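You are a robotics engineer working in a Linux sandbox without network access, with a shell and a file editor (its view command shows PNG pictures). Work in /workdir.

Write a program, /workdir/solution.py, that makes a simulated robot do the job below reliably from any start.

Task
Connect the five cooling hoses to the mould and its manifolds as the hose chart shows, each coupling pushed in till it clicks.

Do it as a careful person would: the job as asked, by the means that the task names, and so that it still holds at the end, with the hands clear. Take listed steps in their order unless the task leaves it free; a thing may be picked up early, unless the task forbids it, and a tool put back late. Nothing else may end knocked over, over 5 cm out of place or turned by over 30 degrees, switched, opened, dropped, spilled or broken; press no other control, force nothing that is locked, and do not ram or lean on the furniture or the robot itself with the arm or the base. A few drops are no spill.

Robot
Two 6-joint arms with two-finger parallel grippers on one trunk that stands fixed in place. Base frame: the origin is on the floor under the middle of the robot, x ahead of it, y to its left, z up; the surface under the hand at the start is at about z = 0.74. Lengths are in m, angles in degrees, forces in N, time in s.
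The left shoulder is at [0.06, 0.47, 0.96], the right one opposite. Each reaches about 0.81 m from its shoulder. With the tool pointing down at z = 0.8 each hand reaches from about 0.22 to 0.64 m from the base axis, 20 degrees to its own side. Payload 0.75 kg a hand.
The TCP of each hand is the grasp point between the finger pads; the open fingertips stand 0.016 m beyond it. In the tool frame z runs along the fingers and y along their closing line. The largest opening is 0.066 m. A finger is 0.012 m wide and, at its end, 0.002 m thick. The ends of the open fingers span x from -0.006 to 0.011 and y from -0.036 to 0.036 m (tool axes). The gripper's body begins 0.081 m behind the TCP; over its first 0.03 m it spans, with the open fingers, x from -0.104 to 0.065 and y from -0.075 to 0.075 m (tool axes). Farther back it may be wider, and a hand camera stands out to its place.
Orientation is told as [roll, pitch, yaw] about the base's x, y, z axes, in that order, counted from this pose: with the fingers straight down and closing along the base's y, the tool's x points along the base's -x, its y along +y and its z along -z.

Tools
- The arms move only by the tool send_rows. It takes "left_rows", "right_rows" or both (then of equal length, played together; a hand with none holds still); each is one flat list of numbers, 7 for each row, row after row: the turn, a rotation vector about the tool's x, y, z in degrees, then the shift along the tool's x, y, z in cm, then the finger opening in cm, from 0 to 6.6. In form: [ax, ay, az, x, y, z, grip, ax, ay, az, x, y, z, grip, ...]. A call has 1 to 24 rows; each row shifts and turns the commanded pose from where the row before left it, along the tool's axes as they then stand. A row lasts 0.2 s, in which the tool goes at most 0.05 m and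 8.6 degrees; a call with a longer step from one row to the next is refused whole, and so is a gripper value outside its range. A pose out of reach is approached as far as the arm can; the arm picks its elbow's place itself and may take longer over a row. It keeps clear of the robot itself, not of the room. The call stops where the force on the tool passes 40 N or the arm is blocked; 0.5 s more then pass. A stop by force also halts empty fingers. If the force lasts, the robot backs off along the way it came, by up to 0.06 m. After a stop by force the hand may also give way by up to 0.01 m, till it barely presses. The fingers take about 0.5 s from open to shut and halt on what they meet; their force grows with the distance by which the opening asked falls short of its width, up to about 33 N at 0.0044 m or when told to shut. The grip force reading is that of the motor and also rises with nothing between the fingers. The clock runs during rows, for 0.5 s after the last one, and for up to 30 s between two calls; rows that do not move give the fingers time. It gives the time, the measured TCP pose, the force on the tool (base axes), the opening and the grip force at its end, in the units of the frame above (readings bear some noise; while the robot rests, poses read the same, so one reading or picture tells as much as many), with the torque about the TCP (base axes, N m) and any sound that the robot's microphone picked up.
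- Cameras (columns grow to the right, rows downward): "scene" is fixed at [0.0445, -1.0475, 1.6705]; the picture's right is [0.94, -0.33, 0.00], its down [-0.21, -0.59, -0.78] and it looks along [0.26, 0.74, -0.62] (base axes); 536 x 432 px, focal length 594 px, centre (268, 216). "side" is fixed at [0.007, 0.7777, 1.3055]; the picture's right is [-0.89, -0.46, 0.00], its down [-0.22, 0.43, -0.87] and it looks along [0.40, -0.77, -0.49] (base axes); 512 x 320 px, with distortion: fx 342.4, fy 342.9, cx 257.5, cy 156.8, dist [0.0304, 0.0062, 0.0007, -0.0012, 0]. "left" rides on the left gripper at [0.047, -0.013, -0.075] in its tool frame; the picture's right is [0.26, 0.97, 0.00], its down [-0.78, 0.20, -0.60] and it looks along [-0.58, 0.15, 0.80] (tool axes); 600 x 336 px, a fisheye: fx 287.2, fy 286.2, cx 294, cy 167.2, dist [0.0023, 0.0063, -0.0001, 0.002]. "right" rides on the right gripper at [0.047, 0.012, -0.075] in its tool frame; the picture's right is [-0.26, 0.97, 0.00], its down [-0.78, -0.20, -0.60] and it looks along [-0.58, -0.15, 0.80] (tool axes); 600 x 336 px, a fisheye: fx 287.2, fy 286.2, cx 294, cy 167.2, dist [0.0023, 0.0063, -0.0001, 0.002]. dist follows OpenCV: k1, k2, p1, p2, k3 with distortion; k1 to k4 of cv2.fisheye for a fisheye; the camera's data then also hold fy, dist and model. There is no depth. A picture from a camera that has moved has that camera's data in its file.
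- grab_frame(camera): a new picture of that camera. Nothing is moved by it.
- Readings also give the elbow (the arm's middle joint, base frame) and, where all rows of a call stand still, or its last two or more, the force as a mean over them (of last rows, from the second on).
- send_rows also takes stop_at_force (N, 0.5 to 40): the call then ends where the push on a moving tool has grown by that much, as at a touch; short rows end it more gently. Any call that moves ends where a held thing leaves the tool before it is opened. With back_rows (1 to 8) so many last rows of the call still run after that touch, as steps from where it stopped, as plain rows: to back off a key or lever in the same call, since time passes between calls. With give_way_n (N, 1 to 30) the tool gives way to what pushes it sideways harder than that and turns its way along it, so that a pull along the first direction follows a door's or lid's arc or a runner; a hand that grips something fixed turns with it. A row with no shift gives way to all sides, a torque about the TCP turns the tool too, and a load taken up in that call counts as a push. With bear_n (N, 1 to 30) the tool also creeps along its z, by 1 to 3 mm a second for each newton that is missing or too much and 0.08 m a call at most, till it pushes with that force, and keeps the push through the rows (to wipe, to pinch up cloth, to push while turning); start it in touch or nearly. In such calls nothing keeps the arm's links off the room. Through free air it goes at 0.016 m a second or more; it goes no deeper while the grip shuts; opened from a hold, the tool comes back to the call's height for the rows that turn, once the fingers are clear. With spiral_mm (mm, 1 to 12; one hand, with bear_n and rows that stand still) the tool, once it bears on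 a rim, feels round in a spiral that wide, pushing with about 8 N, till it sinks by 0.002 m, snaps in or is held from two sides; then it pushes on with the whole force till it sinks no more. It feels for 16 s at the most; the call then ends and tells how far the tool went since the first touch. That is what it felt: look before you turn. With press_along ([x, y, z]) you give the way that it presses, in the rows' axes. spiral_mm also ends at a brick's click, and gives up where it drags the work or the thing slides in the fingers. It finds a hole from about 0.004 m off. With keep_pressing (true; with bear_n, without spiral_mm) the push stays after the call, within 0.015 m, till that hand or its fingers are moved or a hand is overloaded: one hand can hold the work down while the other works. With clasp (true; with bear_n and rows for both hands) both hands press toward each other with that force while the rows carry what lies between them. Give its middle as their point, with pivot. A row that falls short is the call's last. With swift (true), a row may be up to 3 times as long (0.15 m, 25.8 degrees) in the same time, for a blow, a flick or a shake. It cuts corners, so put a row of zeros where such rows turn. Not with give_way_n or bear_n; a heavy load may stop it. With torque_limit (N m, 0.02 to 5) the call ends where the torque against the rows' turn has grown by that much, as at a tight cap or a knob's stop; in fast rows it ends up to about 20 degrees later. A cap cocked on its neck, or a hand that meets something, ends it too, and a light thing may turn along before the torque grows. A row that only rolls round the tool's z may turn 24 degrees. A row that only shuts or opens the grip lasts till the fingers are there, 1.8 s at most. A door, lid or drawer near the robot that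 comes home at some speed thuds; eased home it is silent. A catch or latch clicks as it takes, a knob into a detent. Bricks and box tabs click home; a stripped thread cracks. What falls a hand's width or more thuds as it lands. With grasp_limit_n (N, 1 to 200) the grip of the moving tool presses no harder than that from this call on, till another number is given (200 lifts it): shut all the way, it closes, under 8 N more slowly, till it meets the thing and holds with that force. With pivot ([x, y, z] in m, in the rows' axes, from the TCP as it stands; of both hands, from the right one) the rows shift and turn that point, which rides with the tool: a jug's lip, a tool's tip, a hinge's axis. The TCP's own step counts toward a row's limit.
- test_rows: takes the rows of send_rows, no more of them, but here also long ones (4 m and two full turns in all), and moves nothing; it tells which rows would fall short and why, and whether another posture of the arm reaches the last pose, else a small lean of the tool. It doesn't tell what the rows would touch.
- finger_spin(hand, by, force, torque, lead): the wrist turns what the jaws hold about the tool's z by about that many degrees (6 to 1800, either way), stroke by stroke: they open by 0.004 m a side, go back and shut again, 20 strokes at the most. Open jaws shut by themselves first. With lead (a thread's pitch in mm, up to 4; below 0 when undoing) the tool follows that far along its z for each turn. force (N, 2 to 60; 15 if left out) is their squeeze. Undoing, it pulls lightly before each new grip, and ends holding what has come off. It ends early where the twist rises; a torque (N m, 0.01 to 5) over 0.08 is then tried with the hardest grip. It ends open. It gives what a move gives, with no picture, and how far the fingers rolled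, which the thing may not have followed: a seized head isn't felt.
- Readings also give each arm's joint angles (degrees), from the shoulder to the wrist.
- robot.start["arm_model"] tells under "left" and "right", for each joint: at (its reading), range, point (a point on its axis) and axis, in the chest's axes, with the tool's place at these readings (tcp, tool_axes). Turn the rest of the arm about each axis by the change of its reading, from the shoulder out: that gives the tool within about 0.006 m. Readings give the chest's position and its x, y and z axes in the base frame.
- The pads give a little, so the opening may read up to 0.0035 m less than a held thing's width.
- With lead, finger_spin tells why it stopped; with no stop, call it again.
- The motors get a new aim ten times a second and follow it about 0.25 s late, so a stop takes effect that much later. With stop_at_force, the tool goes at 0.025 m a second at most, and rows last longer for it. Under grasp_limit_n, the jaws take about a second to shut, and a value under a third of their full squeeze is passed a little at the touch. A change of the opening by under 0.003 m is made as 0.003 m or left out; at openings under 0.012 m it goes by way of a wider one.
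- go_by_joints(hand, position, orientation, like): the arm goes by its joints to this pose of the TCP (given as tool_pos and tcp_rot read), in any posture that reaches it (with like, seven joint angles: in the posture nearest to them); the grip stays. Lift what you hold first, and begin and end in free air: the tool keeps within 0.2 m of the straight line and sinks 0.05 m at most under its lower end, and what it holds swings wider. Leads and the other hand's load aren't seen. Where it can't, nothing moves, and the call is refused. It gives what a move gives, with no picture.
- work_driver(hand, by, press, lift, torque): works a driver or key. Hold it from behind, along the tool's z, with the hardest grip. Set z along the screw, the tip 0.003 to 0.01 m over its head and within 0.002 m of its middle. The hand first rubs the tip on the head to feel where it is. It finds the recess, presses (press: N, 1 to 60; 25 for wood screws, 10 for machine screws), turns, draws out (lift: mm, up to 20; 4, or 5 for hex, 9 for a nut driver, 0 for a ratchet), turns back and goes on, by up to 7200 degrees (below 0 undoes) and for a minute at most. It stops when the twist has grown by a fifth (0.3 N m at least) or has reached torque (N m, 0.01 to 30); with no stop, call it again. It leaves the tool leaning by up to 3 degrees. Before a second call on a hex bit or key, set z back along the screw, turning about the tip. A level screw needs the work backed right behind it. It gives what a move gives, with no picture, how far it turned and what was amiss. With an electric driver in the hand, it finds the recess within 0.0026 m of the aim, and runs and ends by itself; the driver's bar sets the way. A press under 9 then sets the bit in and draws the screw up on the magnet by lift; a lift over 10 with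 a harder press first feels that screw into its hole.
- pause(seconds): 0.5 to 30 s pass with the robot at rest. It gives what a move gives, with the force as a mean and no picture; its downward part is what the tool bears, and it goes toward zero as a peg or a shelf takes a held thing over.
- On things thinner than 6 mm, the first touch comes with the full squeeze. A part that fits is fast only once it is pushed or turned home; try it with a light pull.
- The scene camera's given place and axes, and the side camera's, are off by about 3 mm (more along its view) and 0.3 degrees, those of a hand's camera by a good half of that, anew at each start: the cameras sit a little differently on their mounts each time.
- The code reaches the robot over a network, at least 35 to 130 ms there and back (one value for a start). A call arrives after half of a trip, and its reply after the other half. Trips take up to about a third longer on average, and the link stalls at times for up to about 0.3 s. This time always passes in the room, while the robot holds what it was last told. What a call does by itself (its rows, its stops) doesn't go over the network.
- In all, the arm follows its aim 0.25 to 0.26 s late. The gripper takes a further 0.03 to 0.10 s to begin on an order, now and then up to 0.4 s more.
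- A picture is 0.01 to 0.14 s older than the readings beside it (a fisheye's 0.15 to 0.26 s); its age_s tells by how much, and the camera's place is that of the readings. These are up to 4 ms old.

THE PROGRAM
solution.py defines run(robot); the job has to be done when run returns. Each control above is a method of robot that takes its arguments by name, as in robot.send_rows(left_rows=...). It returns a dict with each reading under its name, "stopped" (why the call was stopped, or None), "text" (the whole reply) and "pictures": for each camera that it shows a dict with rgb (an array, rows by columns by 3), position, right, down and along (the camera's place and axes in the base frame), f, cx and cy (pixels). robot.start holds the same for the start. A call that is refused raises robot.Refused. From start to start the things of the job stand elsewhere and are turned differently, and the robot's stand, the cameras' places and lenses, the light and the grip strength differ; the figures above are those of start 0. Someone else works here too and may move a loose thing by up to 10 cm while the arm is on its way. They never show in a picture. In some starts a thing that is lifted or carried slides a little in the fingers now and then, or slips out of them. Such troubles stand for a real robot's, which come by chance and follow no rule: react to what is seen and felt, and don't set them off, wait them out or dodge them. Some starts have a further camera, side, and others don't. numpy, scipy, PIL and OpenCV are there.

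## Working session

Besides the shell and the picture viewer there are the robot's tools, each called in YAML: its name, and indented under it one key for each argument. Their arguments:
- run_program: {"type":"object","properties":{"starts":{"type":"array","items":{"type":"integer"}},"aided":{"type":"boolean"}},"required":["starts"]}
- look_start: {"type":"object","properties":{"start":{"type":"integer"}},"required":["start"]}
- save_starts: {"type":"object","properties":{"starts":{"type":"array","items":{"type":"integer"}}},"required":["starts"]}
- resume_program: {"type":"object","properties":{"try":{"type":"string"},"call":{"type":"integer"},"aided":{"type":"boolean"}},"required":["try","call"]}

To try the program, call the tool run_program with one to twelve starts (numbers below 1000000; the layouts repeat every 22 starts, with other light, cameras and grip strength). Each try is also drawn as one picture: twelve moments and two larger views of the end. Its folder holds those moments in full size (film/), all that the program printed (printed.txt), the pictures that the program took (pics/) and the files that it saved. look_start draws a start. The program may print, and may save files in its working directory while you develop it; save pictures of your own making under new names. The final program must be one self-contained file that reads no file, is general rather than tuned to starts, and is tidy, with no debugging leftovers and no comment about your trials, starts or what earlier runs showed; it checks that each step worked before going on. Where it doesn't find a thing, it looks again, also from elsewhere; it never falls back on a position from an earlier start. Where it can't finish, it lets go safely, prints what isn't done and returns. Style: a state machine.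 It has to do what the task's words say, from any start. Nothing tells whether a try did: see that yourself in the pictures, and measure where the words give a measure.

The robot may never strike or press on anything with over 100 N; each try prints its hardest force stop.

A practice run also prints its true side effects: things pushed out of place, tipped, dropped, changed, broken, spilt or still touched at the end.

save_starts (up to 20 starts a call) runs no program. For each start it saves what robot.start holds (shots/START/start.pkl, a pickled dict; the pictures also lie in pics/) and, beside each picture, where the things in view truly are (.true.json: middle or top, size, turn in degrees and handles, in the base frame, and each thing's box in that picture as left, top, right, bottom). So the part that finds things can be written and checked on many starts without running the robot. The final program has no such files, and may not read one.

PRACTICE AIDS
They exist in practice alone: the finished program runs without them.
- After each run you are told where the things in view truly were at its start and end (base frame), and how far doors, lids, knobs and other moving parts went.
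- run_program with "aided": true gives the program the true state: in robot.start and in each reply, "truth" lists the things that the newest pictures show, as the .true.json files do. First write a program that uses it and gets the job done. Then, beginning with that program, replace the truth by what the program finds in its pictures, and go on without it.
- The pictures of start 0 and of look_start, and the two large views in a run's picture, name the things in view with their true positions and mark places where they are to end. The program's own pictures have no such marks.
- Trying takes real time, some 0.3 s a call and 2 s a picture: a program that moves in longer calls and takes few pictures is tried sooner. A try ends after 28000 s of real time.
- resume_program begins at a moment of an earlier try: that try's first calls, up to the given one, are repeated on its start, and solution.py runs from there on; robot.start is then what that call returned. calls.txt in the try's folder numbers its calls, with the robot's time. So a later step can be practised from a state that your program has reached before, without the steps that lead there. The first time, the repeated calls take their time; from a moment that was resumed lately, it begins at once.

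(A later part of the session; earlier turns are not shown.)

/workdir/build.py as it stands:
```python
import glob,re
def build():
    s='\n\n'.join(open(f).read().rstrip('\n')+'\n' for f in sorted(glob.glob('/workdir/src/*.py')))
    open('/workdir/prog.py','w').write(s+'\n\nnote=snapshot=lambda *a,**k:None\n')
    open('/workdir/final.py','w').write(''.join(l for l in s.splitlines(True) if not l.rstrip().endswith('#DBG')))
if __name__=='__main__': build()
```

```bash
cd /workdir && python3 build.py && cat src/i_job.py
```

```text
# ---------------------------------------------------------------- the job

TRAVEL_HEIGHT, CARRY_HEIGHT, AIM_ABOVE, LATCHED_DEPTH = 0.14, 0.082, 0.0005, 0.0125
STATIONS = np.arange(-0.525, 0.56, 0.105)
MOST_SETBACKS, MOST_MOVES = 14, 32


class Presser:
    """Pushes a held coupling into its port with a given force, and keeps it straight meanwhile.

    The arm is soft across its length and must not be led too far, so a hard push also leans away from the shoulder.
    The last of the push comes from bending the wrist, while the friction in the shoulder and the elbow bears the load.
    """

    LONGEST_LEAD = 0.070

    def __init__(self, hand, held, mouth, roll):
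        self.hand, self.held, self.mouth, self.roll = hand, held, mouth, roll
        self.first, self.strictness = hand.pose, 0.0
        self.play = np.clip(300 * (self.posture(mouth + 0.01 * X) - self.posture(mouth)), -1, 1) * hand.PLAY
        self.trim, self.lift, self.anchor, self.clicked = np.zeros(6), 0.0, hand.q, False

    def tip(self):
        """Where the coupling's tip is, from the port's mouth."""
        return self.hand.pose(self.held.at(NOSE_TIP)) - self.mouth

    def posture(self, tip):
        """The joint angles that hold the tip at this place; from press to press the coupling is set straighter."""
        R = between(self.first, presenting(self.held, tip, self.roll), self.strictness).R
        q = self.hand.calibration.joints_for(Pose(R, tip - R @ self.held.at(NOSE_TIP)), self.hand.q)
        return self.hand.q if q is None else q

    def press(self, force, bend=0.0):
        hand = self.hand
        if not bend:
            self.anchor = self.posture(self.mouth + self.tip())
            self.trim = np.clip(self.trim + 0.4 * (self.anchor - hand.q), -0.02, 0.02)
            self.strictness = min(1.0, self.strictness + 0.25)
        self.lift = np.clip(self.lift - 1500 * (self.tip()[2] - AIM_ABOVE), -6, 6)
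        away = -Y if hand.side == "left" else Y
        for aside in np.arange(0, 0.8, 0.025):
            push = force * (X + aside * away - 0.12 * Z) + self.lift * (force > 0) * Z
            aim = self.anchor + self.trim + np.sign(force) * self.play + hand.lead_for(push, self.mouth)
            if np.linalg.norm(hand.chain.pose(aim + hand.SAG).p - hand.chain.pose(self.anchor).p) < self.LONGEST_LEAD:
                break
        aim[4] -= math.radians(bend)
        stopped = hand.command([(hand.q + hand.play + aim) / 2, aim])
        self.clicked = self.clicked or "snap" in hand.heard or "click" in hand.heard
        note("  press %.0f/%.1f" % (force + bend, force * aside), (hand.pose(self.held.at(NOSE_TIP)) - self.mouth) * 1e3, hand.force, hand.heard, stopped or "", "b%.1f" % bend, np.degrees(np.arcsin((hand.pose.R @ self.held.axis)[1:])))  #DBG
        return stopped

    def push_home(self):
        """Pushes harder and harder till the coupling clicks, jams or takes all the force there is; then eases off."""
        force = bend = 0.0
        while not self.clicked:
            reading = np.linalg.norm(self.hand.force)
            if force < 12 or force < 26 and reading < (25 if self.tip()[0] > 0.01 else 28):
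                force += 4 if force < 16 and reading < 21 else 2
            elif bend < 2.3:
                bend += 0.4
            elif force < 26 and reading < 33:
                force += 1
            else:
                break
            if self.press(force, bend):
                force = 0
                break
            if np.linalg.norm(self.tip()[1:]) > 0.004 or force > 18 and self.tip()[0] < 0.006:
                break
        if force:
            self.press(force / 2)
        self.press(0)

    def stays_in(self, *pulls):
        """Pulls with these forces till the coupling gives way; tells whether it did not."""
        depth = self.tip()[0]
        for pull in pulls:
            if self.tip()[0] > 0.004:
                self.press(-pull)
        self.press(0)
        return self.tip()[0] > max(depth - 0.003, 0.004)


class Job:
    """The state machine: each state is a method that gives the next one."""

    def __init__(self, robot):
        self.robot = robot
        self.hands = [Hand(robot, side) for side in SIDES]
        self.planner = Planner(self.hands)
        self.latched, self.tried, self.pushed_again, self.hoses = set(), set(), set(), []
        self.move = self.hand = self.spot = self.held = self.taken = None
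        self.setbacks = self.moves_made = self.pushes = 0

    def run(self):
        state = self.find_the_mould
        state = getattr(self, getattr(self, "resume_at", "find_the_mould"))  #DBG
        while state:
            note("--", state.__name__)  #DBG
            try:
                state = state()
            except (Trouble, self.robot.Refused, np.linalg.LinAlgError) as trouble:
                print("Setback:", trouble)
                self.setbacks += 1
                state = self.let_go if state in (self.recover, self.lay_down) else self.recover

    # Moving about and looking

    def station(self, hand, y, near=False):
        return Pose(tool_axes(0, 6, 0), [-0.15 if near else max(-0.3, hand.calibration.base(0.225 * X)[0]), y, 0.2])

    def travel(self, hand, target, grip=WIDE_OPEN):
        """Goes to the target over everything on the table, after the other hand has made room."""
        self.make_room(hand, target.p[1])
        corners = [pose.shifted(max(0.0, TRAVEL_HEIGHT - pose.p[2]) * Z) for pose in (hand.pose, target)]
        hand.go(*corners, target, grip=grip, pace=0.045)

    def make_room(self, hand, y):
        other = self.hands[hand is self.hands[0]]
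        outward = 1 if other.side == "left" else -1
        if (other.pose.p[1] - y) * outward < 0.34:
            other.go(other.pose.shifted(max(0.0, TRAVEL_HEIGHT - other.pose.p[2]) * Z), self.station(other, y + 0.4 * outward), pace=0.045)

    def look_from(self, places, pose_at):
        """Views from these places along the table, each taken by the nearer hand that reaches it."""
        middle, views = self.hands[0].calibration.base(np.array([0.3, 0, 1]))[1], []
        takers = {y: min((hand for hand in self.hands if hand.ease_of(pose_at(hand, y)) > 2),
                         key=lambda hand: (y > middle) != (hand.side == "left"), default=None) for y in places}
        for hand in sorted(self.hands, key=lambda hand: abs(hand.pose.p[1] - middle)):
            own = sorted(y for y in places if takers[y] is hand)
            nearer_end = own and abs(own[-1] - hand.pose.p[1]) < abs(own[0] - hand.pose.p[1])
            for y in own[::-1] if nearer_end else own:
                self.travel(hand, pose_at(hand, y))
                views.append(hand.look())
        return views

    def near_station(self, hand, y):
        return self.station(hand, y, near=True)

    def read_table(self, views):
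        """Finds the couplings and the hoses between them. Tells whether all were found beyond doubt."""
        plugged = [coupling_in(port, PORT_COLOUR[port]) for port in sorted(self.latched)]
        loose, hoses, sure = loose_couplings(views, plugged), [], True
        note("loose", " ".join("%s(%.0f,%.0f,%.0f|%.0f|%.2f)" % (c.colour[:3], *c.middle * 1e3, math.degrees(math.atan2(c.axis[1], c.axis[0])), c.score) for c in loose))  #DBG
        for colour, pairs in CHART.items():
            for port in itertools.chain(*pairs):
                depth = seated_depth(views, port) if port not in self.latched and port in self.tried else None
                if depth is not None:
                    plugged.append(coupling_in(port, colour, depth))
                    loose = [c for c in loose if np.linalg.norm(c.middle - plugged[-1].middle) > 0.012]
            ends = [c for c in plugged + loose if c.colour == colour][:2 * len(pairs) + 1]
            found, margin = trace_hoses(views, ends, len(pairs))
            note("  ", colour, "%.1f" % margin, ["%.1f" % hose.score for hose in found])  #DBG
            hoses, sure = hoses + found, sure and len(found) == len(pairs) and margin > 5
        self.hoses = hoses
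        snapshot(self, views, loose + plugged)  #DBG
        for end in loose:
            if end.middle[2] < 0.0125:
                end.middle[2], end.axis = LYING_HEIGHT, unit(end.axis * (1, 1, 0))
        return sure

    def measure_held(self):
        """Finds the coupling between the fingers, where it may have slid."""
        view = view_of_the_grip(self.hand.look(), self.hand.calibration.mount)
        held, match, slid = found_in_grip(view, self.taken)
        note("  held", held.middle * 1e3, held.axis, "%.1f" % match, "SLID" * int(slid))  #DBG
        if match < 7 or not self.hand.holds_coupling():
            raise Trouble("the coupling does not show between the fingers")
        self.held, self.taken = held, held if slid else self.taken

    def tip_offset(self):
        return self.hand.pose(self.held.at(NOSE_TIP)) - port_mouth(self.move.port)

    def before_port(self, gap):
        return presenting(self.held, port_mouth(self.move.port) + AIM_ABOVE * Z - gap * X, self.move.roll)

    def way_over_to(self, goal):
        """Poses that take the held coupling up, clear of the mould and over to the goal."""
        def above(pose, gap):
            nose = pose(self.held.at(NOSE_TIP))
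            return pose.shifted(max(0.0, CARRY_HEIGHT - nose[2]) * Z + min(0.0, -gap - nose[0]) * X * (abs(nose[1]) < 0.32))

        start = self.hand.pose
        lifted = above(start, 0.03)
        back = start.shifted((lifted.p - start.p) * X)
        clear = lifted.shifted(min(0.0, -0.04 - lifted(self.held.at(NOSE_TIP))[0]) * X)
        return back, lifted, clear, above(goal, 0.04), goal

    # States

    def find_the_mould(self):
        for hand in self.hands:
            view = View(self.robot.start["pictures"][hand.side], hand.side, hand.opening)
            mount = camera_mount([view], hand.reported.inverse() @ view.reported)
            hand.calibration = Calibration(hand.chain, find_mould(view)[0], mount, 0.015)
            hand.calibration.moved_to(hand.q)
            hand.calibration.locate(view, hand.q)
            hand.white = mat_colour(view)
        for hand in self.hands:
            outward, sightings = 1 if hand.side == "left" else -1, 0
            for y, yaw in ((0.2, 15), (0.42, 40), (0.3, 25), (0.1, 10), (0.15, 30)):
                if sightings < 2:
                    self.travel(hand, Pose(tool_axes(0, -5, -yaw * outward), [-0.18, y * outward, 0.15]))
                    sightings += hand.look().located
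            note(hand.side, sightings)  #DBG
            if not sightings:
                print("The mould was not found.")
                return self.finish
        return self.survey

    def survey(self):
        """Looks over the part of the table where work is left; where something is missing, looks again from nearer."""
        if len(self.latched) == len(PORT_Y):
            return self.inspect
        places = [PORT_Y[port] for port in PORT_Y if port not in self.latched]
        places += [y for hose in self.hoses if {end.port for end in hose.ends} - self.latched for y in hose.path[:, 1]]
        wanted = (STATIONS > min(places) - 0.1) & (STATIONS < max(places) + 0.1) | (len(self.hoses) < 5)
        far_off = {round(end.middle[1], 1) for hose in self.hoses for end in hose.ends if end.port is None and end.middle[0] > -0.025}
        views = self.look_from(STATIONS[wanted], self.station) + self.look_from(far_off, self.near_station)
        if not self.read_table(views):
            views += self.look_from(STATIONS[~wanted], self.station) + self.look_from(STATIONS[:-1] + 0.05, self.near_station)
            self.read_table(views)
        return self.choose

    def choose(self):
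        if self.setbacks >= MOST_SETBACKS or self.moves_made >= MOST_MOVES:
            return self.finish
        self.moves_made += 1
        seated = [(hose, end) for hose in self.hoses for end in hose.ends if end.port and end.port not in self.latched]
        moves = [move for hose, end in seated for move in self.planner.ways(hose, end, [end.port], things_round(self.hoses, end)).values()
                 if move.roll is not None]
        for move in moves or self.planner.moves(self.hoses, self.latched | {end.port for _, end in seated}):
            self.spot = self.planner.spot_for(move, self.hoses) if move.roll is None else None
            if self.spot or move.roll is not None:
                self.move, self.hand = move, move.hand
                note("move", move.hand.side, move.end.colour, move.end.middle * 1e3, move.port, vars(move.grip), "roll", move.roll, "cost %.2f" % move.cost, self.spot and self.spot.middle * 1e3)  #DBG
                return self.pick
        self.move = None
        raise Trouble("no coupling is seen that can be taken")

    def pick(self):
        hand, grip, coupling = self.hand, self.move.grip, self.move.end
        lying = coupling.middle[2] < 0.0125
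        self.make_room(hand, PORT_Y[self.move.port])
        self.travel(hand, grip.pose(coupling).shifted(0.06 * Z), grip.opening)
        for height in (0.024, None):
            view, shifts = hand.look(), np.arange(-0.006, 0.0061, 0.0015)
            near = [np.r_[x, y, 0, turn * np.cross(Z, coupling.axis)] for x, y, turn in combinations_of(shifts, shifts, np.arange(-0.2, 0.21, 0.1))]
            spread = np.diag([0.003, 0.003, 0.0008 if lying else 0.002, 0.08, 0.08, 0.03 if lying else 0.06]) ** 2
            seen = max((guess.fitted([view], spread, (9, 6, 4, 3, 2)) for guess in (coupling, likeliest(view, coupling, np.array(near)))),
                       key=lambda fit: fit.agree)
            score = likeness(view, seen.middle[None], seen.axis[None])[0][COLOURS.index(seen.colour), 0]
            note("  seen", (seen.middle - coupling.middle) * 1e3, seen.agree, "%.2f %.2f" % (seen.share, score), view.agree)  #DBG
            if score < 0.55 or seen.agree < 12:
                raise Trouble("the coupling is no longer where it lay")
            coupling = seen
            if lying:
                coupling.middle[2], coupling.axis = LYING_HEIGHT, unit(coupling.axis * (1, 1, 0))
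            if height:
                hand.go(grip.pose(coupling).shifted(height * Z), pace=0.02)
        goal = grip.pose(coupling)
        for height in (0.012, 0.004, 0.0):
            borne = hand.force[2]
            hand.creep(hand.pose(PINCH), goal(PINCH) + height * Z, -Z)
            note("  down", (hand.pose(PINCH) - goal(PINCH)) * 1e3, hand.force)  #DBG
            if height < 0.01 and hand.force[2] > max(borne + 6, 10):
                hand.go(hand.pose.shifted(0.0005 * Z))
                break
        short = (hand.pose(PINCH) - goal(PINCH))[2]
        if short > 0.009:
            raise Trouble("something keeps the fingers from the coupling")
        if hand.set_grip(0):
            hand.set_grip(0)
        note("  shut", hand.opening, (hand.pose(PINCH) - goal(PINCH)) * 1e3)  #DBG
        if not hand.holds_coupling():
            raise Trouble("the fingers did not close on one coupling")
        held = coupling.moved(hand.pose.inverse())
        self.held = self.taken = Coupling(held.colour, held.middle * (1, 0, 1), held.axis * (1, 0, 1))
        self.pushes = 0
        if short > 0.0045 and not self.move.end.port:
            self.spot = self.planner.spot_for(self.move, self.hoses)
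        note("  taken", self.held.middle * 1e3, self.held.axis)  #DBG
        return self.push if self.move.end.port else self.lay_down if self.spot else self.carry

    def carry(self):
        self.hand.go(*self.way_over_to(self.before_port(0.038)), pace=0.025)
        return self.aim

    def aim(self):
        """Brings the coupling's tip into the port's mouth. Friction and the hose's pull hold the hand off its aim; that is made up for."""
        hand, mouth, allowance = self.hand, port_mouth(self.move.port) + AIM_ABOVE * Z, np.zeros(3)

        def miss():
            return (self.tip_offset() - AIM_ABOVE * Z) * (0, 1, 1)

        def creep_to(gap):
            if hand.creep(hand.pose(self.held.at(NOSE_TIP)), mouth - gap * X, X):
                raise Trouble("the coupling met something before its port")
            note("  tip", self.tip_offset() * 1e3)  #DBG

        self.measure_held()
        for _ in range(6):
            if hand.ease_of(self.before_port(-HOME_DEPTH)) < 2:
                raise Trouble("the coupling has turned too far in the fingers")
            hand.go(*(self.before_port(gap).shifted(allowance) for gap in (0.035, 0.022)), pace=0.012)
            note("  tip", self.tip_offset() * 1e3, hand.pose.R @ self.held.axis)  #DBG
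            if np.linalg.norm(miss()) < 0.006:
                for gap in (0.015, 0.01, 0.006, 0.0035):
                    creep_to(gap)
                    if gap in (0.015, 0.006):
                        self.measure_held()
                if np.linalg.norm(miss()) < 0.0015:
                    creep_to(0.001)
                    creep_to(-0.001)
                    return self.push
            allowance = np.clip(allowance - 0.8 * miss(), -0.02, 0.02)
        raise Trouble("the coupling cannot be brought before its port")

    def push(self):
        """Pushes the coupling in till it clicks and tries it with a light pull. With no click, it is drawn out for a new try."""
        hand, port, seated = self.hand, self.move.port, self.move.end.port and not self.pushes
        presser = Presser(hand, self.held, port_mouth(port), self.move.roll)
        self.tried.add(port)
        self.pushes += 1
        if not seated:
            hand.play = presser.play
        presser.push_home()
        if not hand.holds_coupling():
            raise Trouble("the coupling slipped from the fingers")
        if presser.stays_in(*((6,) if presser.clicked else (6, 10, 14, 18))):
            if presser.clicked or seated and presser.tip()[0] > LATCHED_DEPTH:
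                self.latched.add(port)
                self.pushed_again |= {port} if seated else set()
                return self.let_go
            self.held = None
            raise Trouble("the coupling sticks in its port, but no click was heard")
        hand.go(hand.pose.shifted(-0.025 * X), pace=0.01)
        if self.pushes == 3:
            raise Trouble("the coupling did not click")
        self.taken = self.held
        return self.aim

    def lay_down(self):
        goal = presenting(self.held, self.spot.at(NOSE_TIP) + 0.002 * Z, self.move.grip.roll, self.spot.axis)
        self.hand.go(*self.way_over_to(goal)[:-1], goal.shifted(0.03 * Z), pace=0.025)
        self.measure_held()
        goal = presenting(self.held, self.spot.at(NOSE_TIP) + 0.002 * Z, self.move.grip.roll, self.spot.axis)
        self.hand.go(goal, pace=0.01)
        return self.let_go

    def let_go(self):
        self.held = None
        for hand in self.hands:
            if hand.pose.p[2] < 0.1 or hand.grip == 0:
                hand.set_grip(0.028)
                try:
                    hand.go(hand.pose.shifted(0.05 * Z - 0.01 * X), pace=0.02)
                except Trouble as trouble:
                    print("Setback:", trouble)
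        return self.survey if self.setbacks < MOST_SETBACKS else self.finish

    def recover(self):
        """Notes what went wrong, so that the next try differs, and finds a place for a coupling that is still held."""
        if self.move:
            self.planner.setbacks.append((self.move.end.middle, self.hand.side, self.move.grip.lean))
        if self.held and self.hand.holds_coupling():
            self.spot = self.planner.spot_for(self.move, self.hoses)
            if self.spot:
                return self.lay_down
        return self.let_go

    def inspect(self):
        """Looks at every port from close by to see that its coupling is still home; at a doubtful one from two more sides."""
        def close_by(hand, y):
            return Pose(tool_axes(0, -5, 0), [-0.12, y, 0.13])

        def doubtful():
            return {port for port in PORT_Y if (seated_depth(views, port) or 0) < (0.009 if port in self.pushed_again else LATCHED_DEPTH)}

        views = self.look_from((-0.2385, -0.09, 0.0, 0.09, 0.2385), close_by)
        views += self.look_from({PORT_Y[port] + aside for port in doubtful() for aside in (-0.02, 0.02)}, close_by)
        self.latched -= doubtful()
        return self.finish if len(self.latched) == len(PORT_Y) else self.survey

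    def finish(self):
        for hand, y in zip(self.hands, (0.3, -0.3)):
            try:
                self.travel(hand, self.station(hand, y))
            except (Trouble, self.robot.Refused) as trouble:
                print("Setback:", trouble)
        missing = [port for port in PORT_Y if port not in self.latched]
        print("Not connected: ports " + ", ".join(missing) if missing else "All five hoses are connected.")


def run(robot):
    Job(robot).run()
```

```bash
cd /workdir && cat src/a_geometry.py src/b_camera.py src/c_mould.py
```

```text
import copy
import itertools
import math

import cv2
import numpy as np
from scipy import ndimage
from scipy.spatial.transform import Rotation

# ---------------------------------------------------------------- geometry

X, Y, Z = np.eye(3)
SIDES = ("left", "right")


def unit(v):
    v = np.asarray(v, float)
    return v / (np.linalg.norm(v, axis=-1, keepdims=True) + 1e-12)


def combinations_of(*ranges):
    """All combinations of the ranges' values, one to a row."""
    return np.array(list(itertools.product(*ranges)), float)


def rotation(vector):
    return cv2.Rodrigues(np.asarray(vector, float))[0]


def rotation_vector(matrix):
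    return cv2.Rodrigues(np.ascontiguousarray(matrix))[0].ravel() if np.trace(matrix) < 2.999 else \
        np.array([matrix[2, 1] - matrix[1, 2], matrix[0, 2] - matrix[2, 0], matrix[1, 0] - matrix[0, 1]]) / 2


def orthonormal(matrix):
    u, _, v = np.linalg.svd(matrix)
    return u @ v


class Pose:
    """A rigid transform: rotation R and position p."""

    def __init__(self, R, p):
        self.R, self.p = R, np.asarray(p, float)

    def __matmul__(self, other):
        return Pose(self.R @ other.R, self.R @ other.p + self.p)

    def __call__(self, points):
        return np.asarray(points) @ self.R.T + self.p

    def inverse(self):
        return Pose(self.R.T, -self.R.T @ self.p)

    def plus(self, twist):
        """Shifted by twist[:3] and turned about its own origin by twist[3:], both in the outer axes."""
        return Pose(rotation(twist[3:]) @ self.R, self.p + twist[:3])

    def minus(self, other):
        return np.r_[self.p - other.p, rotation_vector(self.R @ other.R.T)]

    def shifted(self, shift):
        return Pose(self.R, self.p + shift)


def tool_axes(roll, pitch, yaw):
    """The tool's axes for the robot's roll, pitch and yaw in degrees."""
    roll, pitch, yaw = np.radians([roll, pitch, yaw])
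    return rotation(yaw * Z) @ rotation(pitch * Y) @ rotation(roll * X) @ np.diag([-1.0, 1.0, -1.0])
# ---------------------------------------------------------------- pictures

LIGHT, YELLOW, BLUE, RED = range(4)
MAT_LEVEL = 150.0

# Outlines of the two fingers in the left hand's picture (pixels) at three openings; the right hand's are mirrored.
OUTLINE_OPENINGS = (0.0156, 0.040, 0.066)
FINGER_OUTLINES = np.array([
    [[(-9, 345), (12, 300), (57, 222), (57, 188), (74, 138), (104, 119), (155, 129), (277, 97), (274, 118), (236, 240), (207, 345)],
     [(-60, 345), (-50, 280), (-15, 200), (-2, 145), (16, 116), (45, 107), (100, 119), (243, 91), (239, 112), (187, 250), (159, 345)],
     [(-99, 345), (-99, 260), (-70, 190), (-55, 135), (-35, 105), (-5, 96), (50, 108), (207, 83), (206, 107), (124, 290), (98, 345)]],
    [[(322, 110), (390, 157), (446, 196), (492, 204), (516, 219), (526, 250), (512, 288), (542, 345), (318, 345), (319, 240), (313, 133)],
     [(353, 118), (430, 170), (488, 206), (531, 214), (549, 229), (556, 255), (546, 288), (578, 345), (365, 345), (358, 240), (344, 140)],
     [(384, 127), (470, 179), (522, 213), (556, 221), (573, 234), (580, 255), (568, 284), (596, 345), (407, 345), (390, 240), (374, 148)]]])


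def disc(radius):
    return cv2.getStructuringElement(cv2.MORPH_ELLIPSE, (2 * radius + 1, 2 * radius + 1))


class View:
    """One picture of a hand's fisheye camera, with the camera's pose in the mould's frame."""

    def __init__(self, picture, side, opening, white=None):
        self.rgb, self.side, self.opening = picture["rgb"], side, opening
        self.focal = np.array([picture["f"], picture.get("fy", picture["f"])])
        self.centre = np.array([picture["cx"], picture["cy"]])
        self.dist = np.asarray(picture.get("dist", np.zeros(4)), float)
        self.reported = Pose(orthonormal(np.array([picture["right"], picture["down"], picture["along"]]).T),
                             picture["position"])
        self.pose = self.reported
        self.smooth = cv2.GaussianBlur(self.rgb.astype(np.float32), (0, 0), 0.7)
        if white is not None:
            self.smooth *= (MAT_LEVEL / white).astype(np.float32)
        r, g, b = np.moveaxis(self.smooth, -1, 0)
        self.channels = np.stack([0.3 * r + 0.5 * g + 0.2 * b, (r + g) / 2 - b, b - r, r - g])
        self.hidden = self.finger_mask()
        _, yellow, blue, red = self.channels / (self.channels[LIGHT] + 15)
        self.shades = {"brass": np.clip((yellow - 1.5 * np.maximum(red - 0.4, 0) - 0.15) / 0.3, 0, 1),
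                       "blue": np.clip((blue - 0.25) / 0.4, 0, 1), "red": np.clip((red - 0.55) / 0.4, 0, 1)}

    def finger_mask(self):
        """The pixels that the fingers cover, and the dark corners outside the lens's circle."""
        mask = np.ones(self.rgb.shape[:2], np.uint8)
        cv2.circle(mask, tuple(int(c) for c in self.centre), int(1.09 * self.focal[0]), 0, -1)
        for finger in FINGER_OUTLINES:
            outline = np.array([np.interp(self.opening, OUTLINE_OPENINGS, c) for c in finger.reshape(3, -1).T]).reshape(-1, 2)
            if self.side == "right":
                outline[:, 0] = 2 * self.centre[0] - outline[:, 0]
            cv2.fillPoly(mask, [np.round(outline).astype(np.int32)], 1)
        core, rim = cv2.erode(mask, disc(12)) > 0, cv2.dilate(mask, disc(12)) > 0
        brightest = self.smooth.max(-1)
        dark = brightest < 1.35 * np.percentile(brightest[core], 80) + 6
        dark = cv2.morphologyEx((core | rim & dark).astype(np.uint8), cv2.MORPH_OPEN, disc(1))
        labels = cv2.connectedComponents(dark)[1]
        return cv2.dilate(np.isin(labels, np.unique(labels[core & (dark > 0)])).astype(np.uint8), disc(2)) > 0

    def spread(self, angle):
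        k, a2 = self.dist, angle * angle
        return 1 + a2 * (k[0] + a2 * (k[1] + a2 * (k[2] + a2 * k[3])))

    def image_of(self, local):
        """Pixels of points given in the camera's own axes."""
        radius = np.hypot(local[..., 0], local[..., 1]) + 1e-12
        angle = np.arctan2(radius, local[..., 2])
        return local[..., :2] * (angle * self.spread(np.minimum(angle, 1.4)) / radius)[..., None] * self.focal + self.centre

    def project(self, points):
        return self.image_of((np.asarray(points) - self.pose.p) @ self.pose.R)

    def rays(self, pixels):
        flat = (np.asarray(pixels, float) - self.centre) / self.focal
        radius = np.linalg.norm(flat, axis=-1) + 1e-12
        angle = radius
        for _ in range(5):
            angle = radius / self.spread(angle)
        local = np.concatenate([flat * (np.sin(angle) / radius)[..., None], np.cos(angle)[..., None]], -1)
        return local @ self.pose.R.T

    def shows(self, pixels, margin=3):
        """Which pixels lie in the picture and are not covered by the fingers."""
        height, width = self.hidden.shape
        u, v = np.moveaxis(np.round(pixels).astype(int), -1, 0)
        inside = (u >= margin) & (u < width - margin) & (v >= margin) & (v < height - margin)
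        return inside & ~self.hidden[np.clip(v, 0, height - 1), np.clip(u, 0, width - 1)]

    def on_level(self, pixels, height):
        """Where the pixels' rays meet a level plane."""
        rays = self.rays(pixels)
        return self.pose.p + rays * ((height - self.pose.p[2]) / np.minimum(rays[..., 2], -1e-3))[..., None]

    def sample(self, layer, pixels):
        return ndimage.map_coordinates(layer, [pixels[..., 1], pixels[..., 0]], order=1, mode="nearest")

    def gradients(self, blur, faint):
        """For each channel and pixel, the way in which the channel rises; of length one where it rises by more than faintly."""
        softened = [cv2.GaussianBlur(channel, (0, 0), blur) for channel in self.channels]
        fields = np.array([np.stack([cv2.Sobel(soft, -1, 1, 0), cv2.Sobel(soft, -1, 0, 1)], -1) for soft in softened]) * blur / 16
        fields *= (cv2.dilate(self.hidden.astype(np.uint8), disc(int(blur - 0.1))) == 0)[..., None]
        return fields / (np.linalg.norm(fields, axis=-1, keepdims=True) + faint)

    def normals(self, points, tangents, outward):
        """Pixels of edge points, and the edges' unit normals in the picture, pointing outward."""
        pixels = self.project(points)
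        along = self.project(points + 1e-4 * tangents) - pixels
        normals = unit(np.stack([-along[..., 1], along[..., 0]], -1))
        away = self.project(points + 1e-4 * outward) - pixels
        return pixels, normals * np.where((normals * away).sum(-1) < 0, -1, 1)[..., None]

    def slopes(self, points, normals):
        """How far each point's image moves along its normal as the point moves."""
        pixels = self.project(points)
        return np.stack([((self.project(points + 1e-5 * step) - pixels) * normals).sum(1) / 1e-5 for step in np.eye(3)], 1)

    def edges(self, pixels, normals, channel, sign, reach, least=4.0):
        """Looks along each normal for a step of the given sign. Gives which were found, and their pixels."""
        steps = np.arange(-reach - 1.5, reach + 1.51, 0.5)
        line = pixels[:, None] + steps[None, :, None] * normals[:, None]
        layer = np.broadcast_to(channel[:, None], line.shape[:2])
        profile = ndimage.map_coordinates(self.channels, [layer, line[..., 1], line[..., 0]], order=1, mode="nearest")
        slope = (profile[:, 2:] - profile[:, :-2]) * sign[:, None]
        steps = steps[1:-1]
        best = np.argmax(slope[:, 1:-1] * np.exp(-0.5 * (steps[1:-1] / reach) ** 2), 1) + 1
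        rows = np.arange(len(pixels))
        before, peak, after = slope[rows, best - 1], slope[rows, best], slope[rows, best + 1]
        offset = steps[best] + 0.25 * (before - after) / np.minimum(before - 2 * peak + after, -1e-6)
        found = (peak > least) & (peak >= before) & (peak >= after)
        spots = pixels + np.where(found, offset, 0)[:, None] * normals
        return found & self.shows(spots), spots


# The finger's inner face in the tool frame: its end, and how its front and back edges run toward the wrist.
FINGER_END, FINGER_BACK, FINGER_FRONT, FINGER_THICKNESS = 0.016, 0.0083, -0.0012, 0.003
FINGER_FRONT_EDGE, FINGER_BACK_EDGE = np.array([-0.351, 0.094, -1.0]), np.array([0.205, 0.418, -1.0])


def camera_mount(views, reported):
    """The camera's pose in the tool frame, corrected by where the open fingertips show in the views."""
    rows = []
    for mirror in (np.ones(3), np.array([1, -1, 1])):
        back, front = (np.array([x, views[0].opening / 2 - 0.0002, FINGER_END]) for x in (FINGER_BACK, FINGER_FRONT))
        for start, run, outward in ((back, front - back, -Y), (front, 0.03 * FINGER_FRONT_EDGE, -Y),
                                    (back + FINGER_THICKNESS * Y, 0.02 * FINGER_BACK_EDGE, X)):
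            rows += [np.r_[start + share * run, unit(run), outward] * np.tile(mirror, 3) for share in np.linspace(0.2, 0.8, 9)]
    points, tangents, outward = np.split(np.array(rows), 3, axis=1)
    shift = np.zeros(3)
    for reach in (14, 10, 6, 4, 3, 2):
        information, pull = np.eye(3) / 0.002 ** 2, shift / 0.002 ** 2
        for view in map(copy.copy, views):
            view.pose, view.hidden = reported.shifted(shift), np.zeros_like(view.hidden)
            pixels, normals = view.normals(points, tangents, outward)
            found, spots = view.edges(pixels, normals, np.full(len(points), LIGHT), np.ones(len(points)), reach, least=6)
            slope, miss = -view.slopes(points, normals), ((pixels - spots) * normals).sum(1)
            weight = found / (1 + (miss / (0.5 * reach)) ** 2) ** 2 / (0.3 * reach) ** 2
            information, pull = information + slope.T @ (slope * weight[:, None]), pull + slope.T @ (weight * miss)
        shift = shift - np.linalg.solve(information, pull)
    return reported.shifted(shift)


def view_of_the_grip(view, mount):
    """The view in the tool frame, with only the finger next to the camera hiding anything."""
    view = copy.copy(view)
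    view.pose = mount
    mirror = np.array([1, np.sign(mount.p[1]), 1])
    back, front = (np.array([x, 0.0078, FINGER_END]) for x in (FINGER_BACK, FINGER_FRONT))
    outline = [back + 0.04 * FINGER_BACK_EDGE, back + FINGER_THICKNESS * Y, back,
               *(front + run * FINGER_FRONT_EDGE for run in np.arange(0, 0.061, 0.01)), front + 0.06 * FINGER_FRONT_EDGE + 0.03 * Y]
    mask = cv2.fillPoly(np.zeros(view.hidden.shape, np.uint8), [np.round(view.project(np.array(outline) * mirror)).astype(np.int32)], 1)
    view.hidden = cv2.dilate(mask, disc(2)) > 0
    return view
# ---------------------------------------------------------------- the mould
# The mould's frame: the origin lies on the table under the middle of its front face; x leads into it, y to the left.

PORT_HEIGHT, PORT_FACE = 0.050, -0.0102
PORT_Y = {"A": 0.262, "B": 0.215, **{str(n): 0.045 * (3.5 - n) for n in range(1, 7)}, "C": -0.215, "D": -0.262}
MANIFOLD_Y, MANIFOLD_HALF_WIDTH, MANIFOLD_DEPTH = 0.2385, 0.047, 0.045
MOULD_HALF_WIDTH, MOULD_TOP = 0.141, 0.092


def port_mouth(port):
    return np.array([PORT_FACE, PORT_Y[port], PORT_HEIGHT])


def behind_mould(eye, point):
    """Whether the line of sight to the point meets the mould, a manifold or the ports."""
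    line = eye + np.linspace(0, 1, 80)[:, None] * (point - eye)
    wide, high = np.abs(line[:, 1]) < MANIFOLD_Y + MANIFOLD_HALF_WIDTH, line[:, 2]
    return bool(np.any(wide & (high < MOULD_TOP) & (line[:, 0] > np.where(np.abs(high - PORT_HEIGHT) < 0.011, PORT_FACE, 0))))


def mat_colour(view):
    """The colour that the grey mat before the mould has in this camera."""
    x, y = np.meshgrid(np.arange(-0.16, -0.03, 0.005), np.arange(-0.4, 0.4, 0.005))
    pixels = view.project(np.stack([x, y, 0 * x], -1).reshape(-1, 3))
    u, v = np.round(pixels[view.shows(pixels)]).astype(int).T
    colours = view.rgb[v, u].astype(float)
    return np.median(colours[colours.min(1) > np.percentile(colours.min(1), 40)], 0)


class MouldEdges:
    """Points on the sharp edges of the mould and its manifolds, each with the colour step that crosses it."""

    def __init__(self):
        self.rows = []
        for port, y in PORT_Y.items():
            self.add_port(y)
            self.add_label((0, y, 0.0756), 0.0111 * Y, 0.0102 * Z, -X)
            self.add_label((0.0175, y, MOULD_TOP), 0.0133 * Y, 0.0135 * X, Z)
        for y, colour in ((MANIFOLD_Y, BLUE), (-MANIFOLD_Y, RED)):
            self.add_label((0, y, 0.0214), 0.0222 * Y, 0.0093 * Z, -X)
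            for side in (Y, -Y):
                foot = y * Y + MANIFOLD_HALF_WIDTH * side + 0.01 * Z
                self.add_line(foot, foot + 0.08 * Z, side, -side, colour, -1, 6)
                foot = foot + MANIFOLD_DEPTH * X
                self.add_line(foot, foot + 0.08 * Z, X, side, colour, -1, 6)
        self.add_line((0, -0.165, 0), (0, 0.165, 0), -Z, -X, LIGHT, 1, 24)
        table = np.array(self.rows)
        self.points, self.tangents, self.outward, self.facing = (table[:, k:k + 3] for k in range(0, 12, 3))
        self.channel, self.sign, self.slant = table[:, 12].astype(int), table[:, 13], table[:, 14]

    def add_line(self, a, b, outward, facing, channel, sign, count, slant=0.02):
        a, b = np.asarray(a, float), np.asarray(b, float)
        for share in 0.1 + 0.8 * (np.arange(count) + 0.5) / count:
            self.rows.append(np.r_[a + share * (b - a), unit(b - a), outward, facing, channel, sign, slant])

    def add_label(self, middle, u, v, facing):
        for a, b in ((u, v), (-u, v), (v, u), (-v, u)):
            self.add_line(middle + a - b, middle + a + b, unit(a), facing, LIGHT, -1, 3, slant=0.2)

    def add_port(self, y):
        def radial(degrees):
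            return np.array([0, math.cos(math.radians(degrees)), math.sin(math.radians(degrees))])

        back = np.array([0, y, PORT_HEIGHT])
        front = back + PORT_FACE * X
        for angle in range(0, 360, 30):
            self.rows.append(np.r_[front + 0.00537 * radial(angle), radial(angle + 90), radial(angle), -X, YELLOW, 1, 0.2])
        for angle in range(0, 360, 60):
            a, b, flat = 0.01066 * radial(angle - 30), 0.01066 * radial(angle + 30), radial(angle)
            self.add_line(front + a, front + b, flat, -flat, YELLOW, -1, 2)
            self.add_line(back + a, back + b, flat, flat, YELLOW, -1, 2)

    def facing_the_camera(self, view):
        sight = unit(view.pose.p - self.points)
        return ((sight * self.facing).sum(1) > self.slant) & (sight[:, 0] < -0.1) & (sight @ view.pose.R[:, 2] < -0.3)

    def gradient_match(self, view, blur):
        """A function that scores camera poses (arrays of R and p) by how well the picture's edges agree."""
        fields, use = view.gradients(blur, 4), self.facing_the_camera(view)
        points, channel = self.points[use], self.channel[use]
        normals = view.normals(points, self.tangents[use], self.outward[use])[1] * self.sign[use, None]
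        height, width = view.hidden.shape

        def score(R, p):
            u, v = np.moveaxis(np.round(view.image_of((points - p[:, None]) @ R)).astype(int), -1, 0)
            inside = (u >= 0) & (u < width) & (v >= 0) & (v < height)
            return ((fields[channel, v * inside, u * inside] * normals).sum(-1) * inside).sum(1)
        return score

    def search(self, view, spread, blur, count):
        """The best-scoring of many camera poses drawn round the view's own from the covariance `spread`."""
        score, start = self.gradient_match(view, blur), view.pose
        draw = np.random.default_rng(0)
        root = np.linalg.cholesky(spread + 1e-12 * np.eye(6))
        kept = np.zeros((1, 6))
        for scale in (1.0, 0.35, 0.12):
            twists = kept[draw.integers(len(kept), size=count)] + scale * draw.normal(size=(count, 6)) @ root.T
            twists = np.concatenate([kept, twists])
            turned = Rotation.from_rotvec(twists[:, 3:]).as_matrix() @ start.R
            scores = np.concatenate([score(turned[k:k + 500], start.p + twists[k:k + 500, :3]) for k in range(0, len(twists), 500)])
            kept = twists[np.argsort(-scores)[:12]]
        return start.plus(kept[0])

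    def fit(self, view, expected, spread, reaches):
        """Draws the view's pose onto the edges. Gives the edges' information about it, how many agree, and their share."""
        prior = np.linalg.inv(spread)
        for reach in reaches:
            pixels, normals = view.normals(self.points, self.tangents, self.outward)
            use = np.flatnonzero(self.facing_the_camera(view) & view.shows(pixels))
            if len(use) < 12:
                return np.zeros((6, 6)), 0, 0.0
            found, spots = view.edges(pixels[use], normals[use], self.channel[use], self.sign[use], reach)
            points, spots, normals = self.points[use][found], spots[found], normals[use][found]
            for _ in range(3):
                def misses(twist):
                    pose = view.pose.plus(twist)
                    return ((view.image_of((points - pose.p) @ pose.R) - spots) * normals).sum(1)
                miss = misses(np.zeros(6))
                slope = np.stack([(misses(1e-5 * step) - miss) / 1e-5 for step in np.eye(6)], 1)
                weight = 1 / (1 + (miss / (0.22 * reach)) ** 2) ** 2 / (0.4 * reach) ** 2
                information = slope.T @ (slope * weight[:, None])
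                pull = slope.T @ (weight * miss) + prior @ view.pose.minus(expected)
                view.pose = view.pose.plus(-np.linalg.solve(information + prior, pull))
        agree = int((np.abs(miss) < 0.8).sum())
        return information, agree, agree / len(use)


MOULD = MouldEdges()


def find_mould(view):
    """The mould's frame in the base frame, roughly, from the brass and the colours in one picture; and a score."""
    brass = view.shades["brass"]
    maps = np.array([cv2.GaussianBlur(cv2.dilate(brass, disc(3)), (0, 0), 2.5) - cv2.GaussianBlur(brass, (0, 0), 12),
                     *(cv2.GaussianBlur(view.shades[colour], (0, 0), 4) for colour in ("blue", "red"))]) * ~view.hidden
    marks = [(*port_mouth(port) + 0.004 * X, 0, 1.0) for port in PORT_Y]
    for y, layer in ((MANIFOLD_Y, 1), (-MANIFOLD_Y, 2)):
        marks += [(0, y + dy, z, layer, 0.25) for dy in (-0.038, 0, 0.038) for z in (0.038, 0.075)]
        marks += [(0, y + dy, z, layer, -0.25) for dy in (-0.075, 0.075) for z in (0.02, 0.05)]
    marks = np.array(marks)
    x, y = (g.ravel() for g in np.meshgrid(np.arange(0.40, 0.70, 0.005), np.arange(-0.25, 0.25, 0.005)))
    origins = np.stack([x, y, np.full_like(x, TABLE_HEIGHT)], 1)
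    best = (-np.inf, None)
    for yaw in np.radians(np.arange(-24, 25, 2)):
        R = rotation(yaw * Z)
        u, v = np.moveaxis(view.project(origins[:, None] + marks[:, :3] @ R.T), -1, 0)
        scores = ndimage.map_coordinates(maps, [np.broadcast_to(marks[:, 3], u.shape), v, u], order=0) @ marks[:, 4]
        if scores.max() > best[0]:
            best = (scores.max(), Pose(R, origins[scores.argmax()]))
    return best[1], best[0]
```

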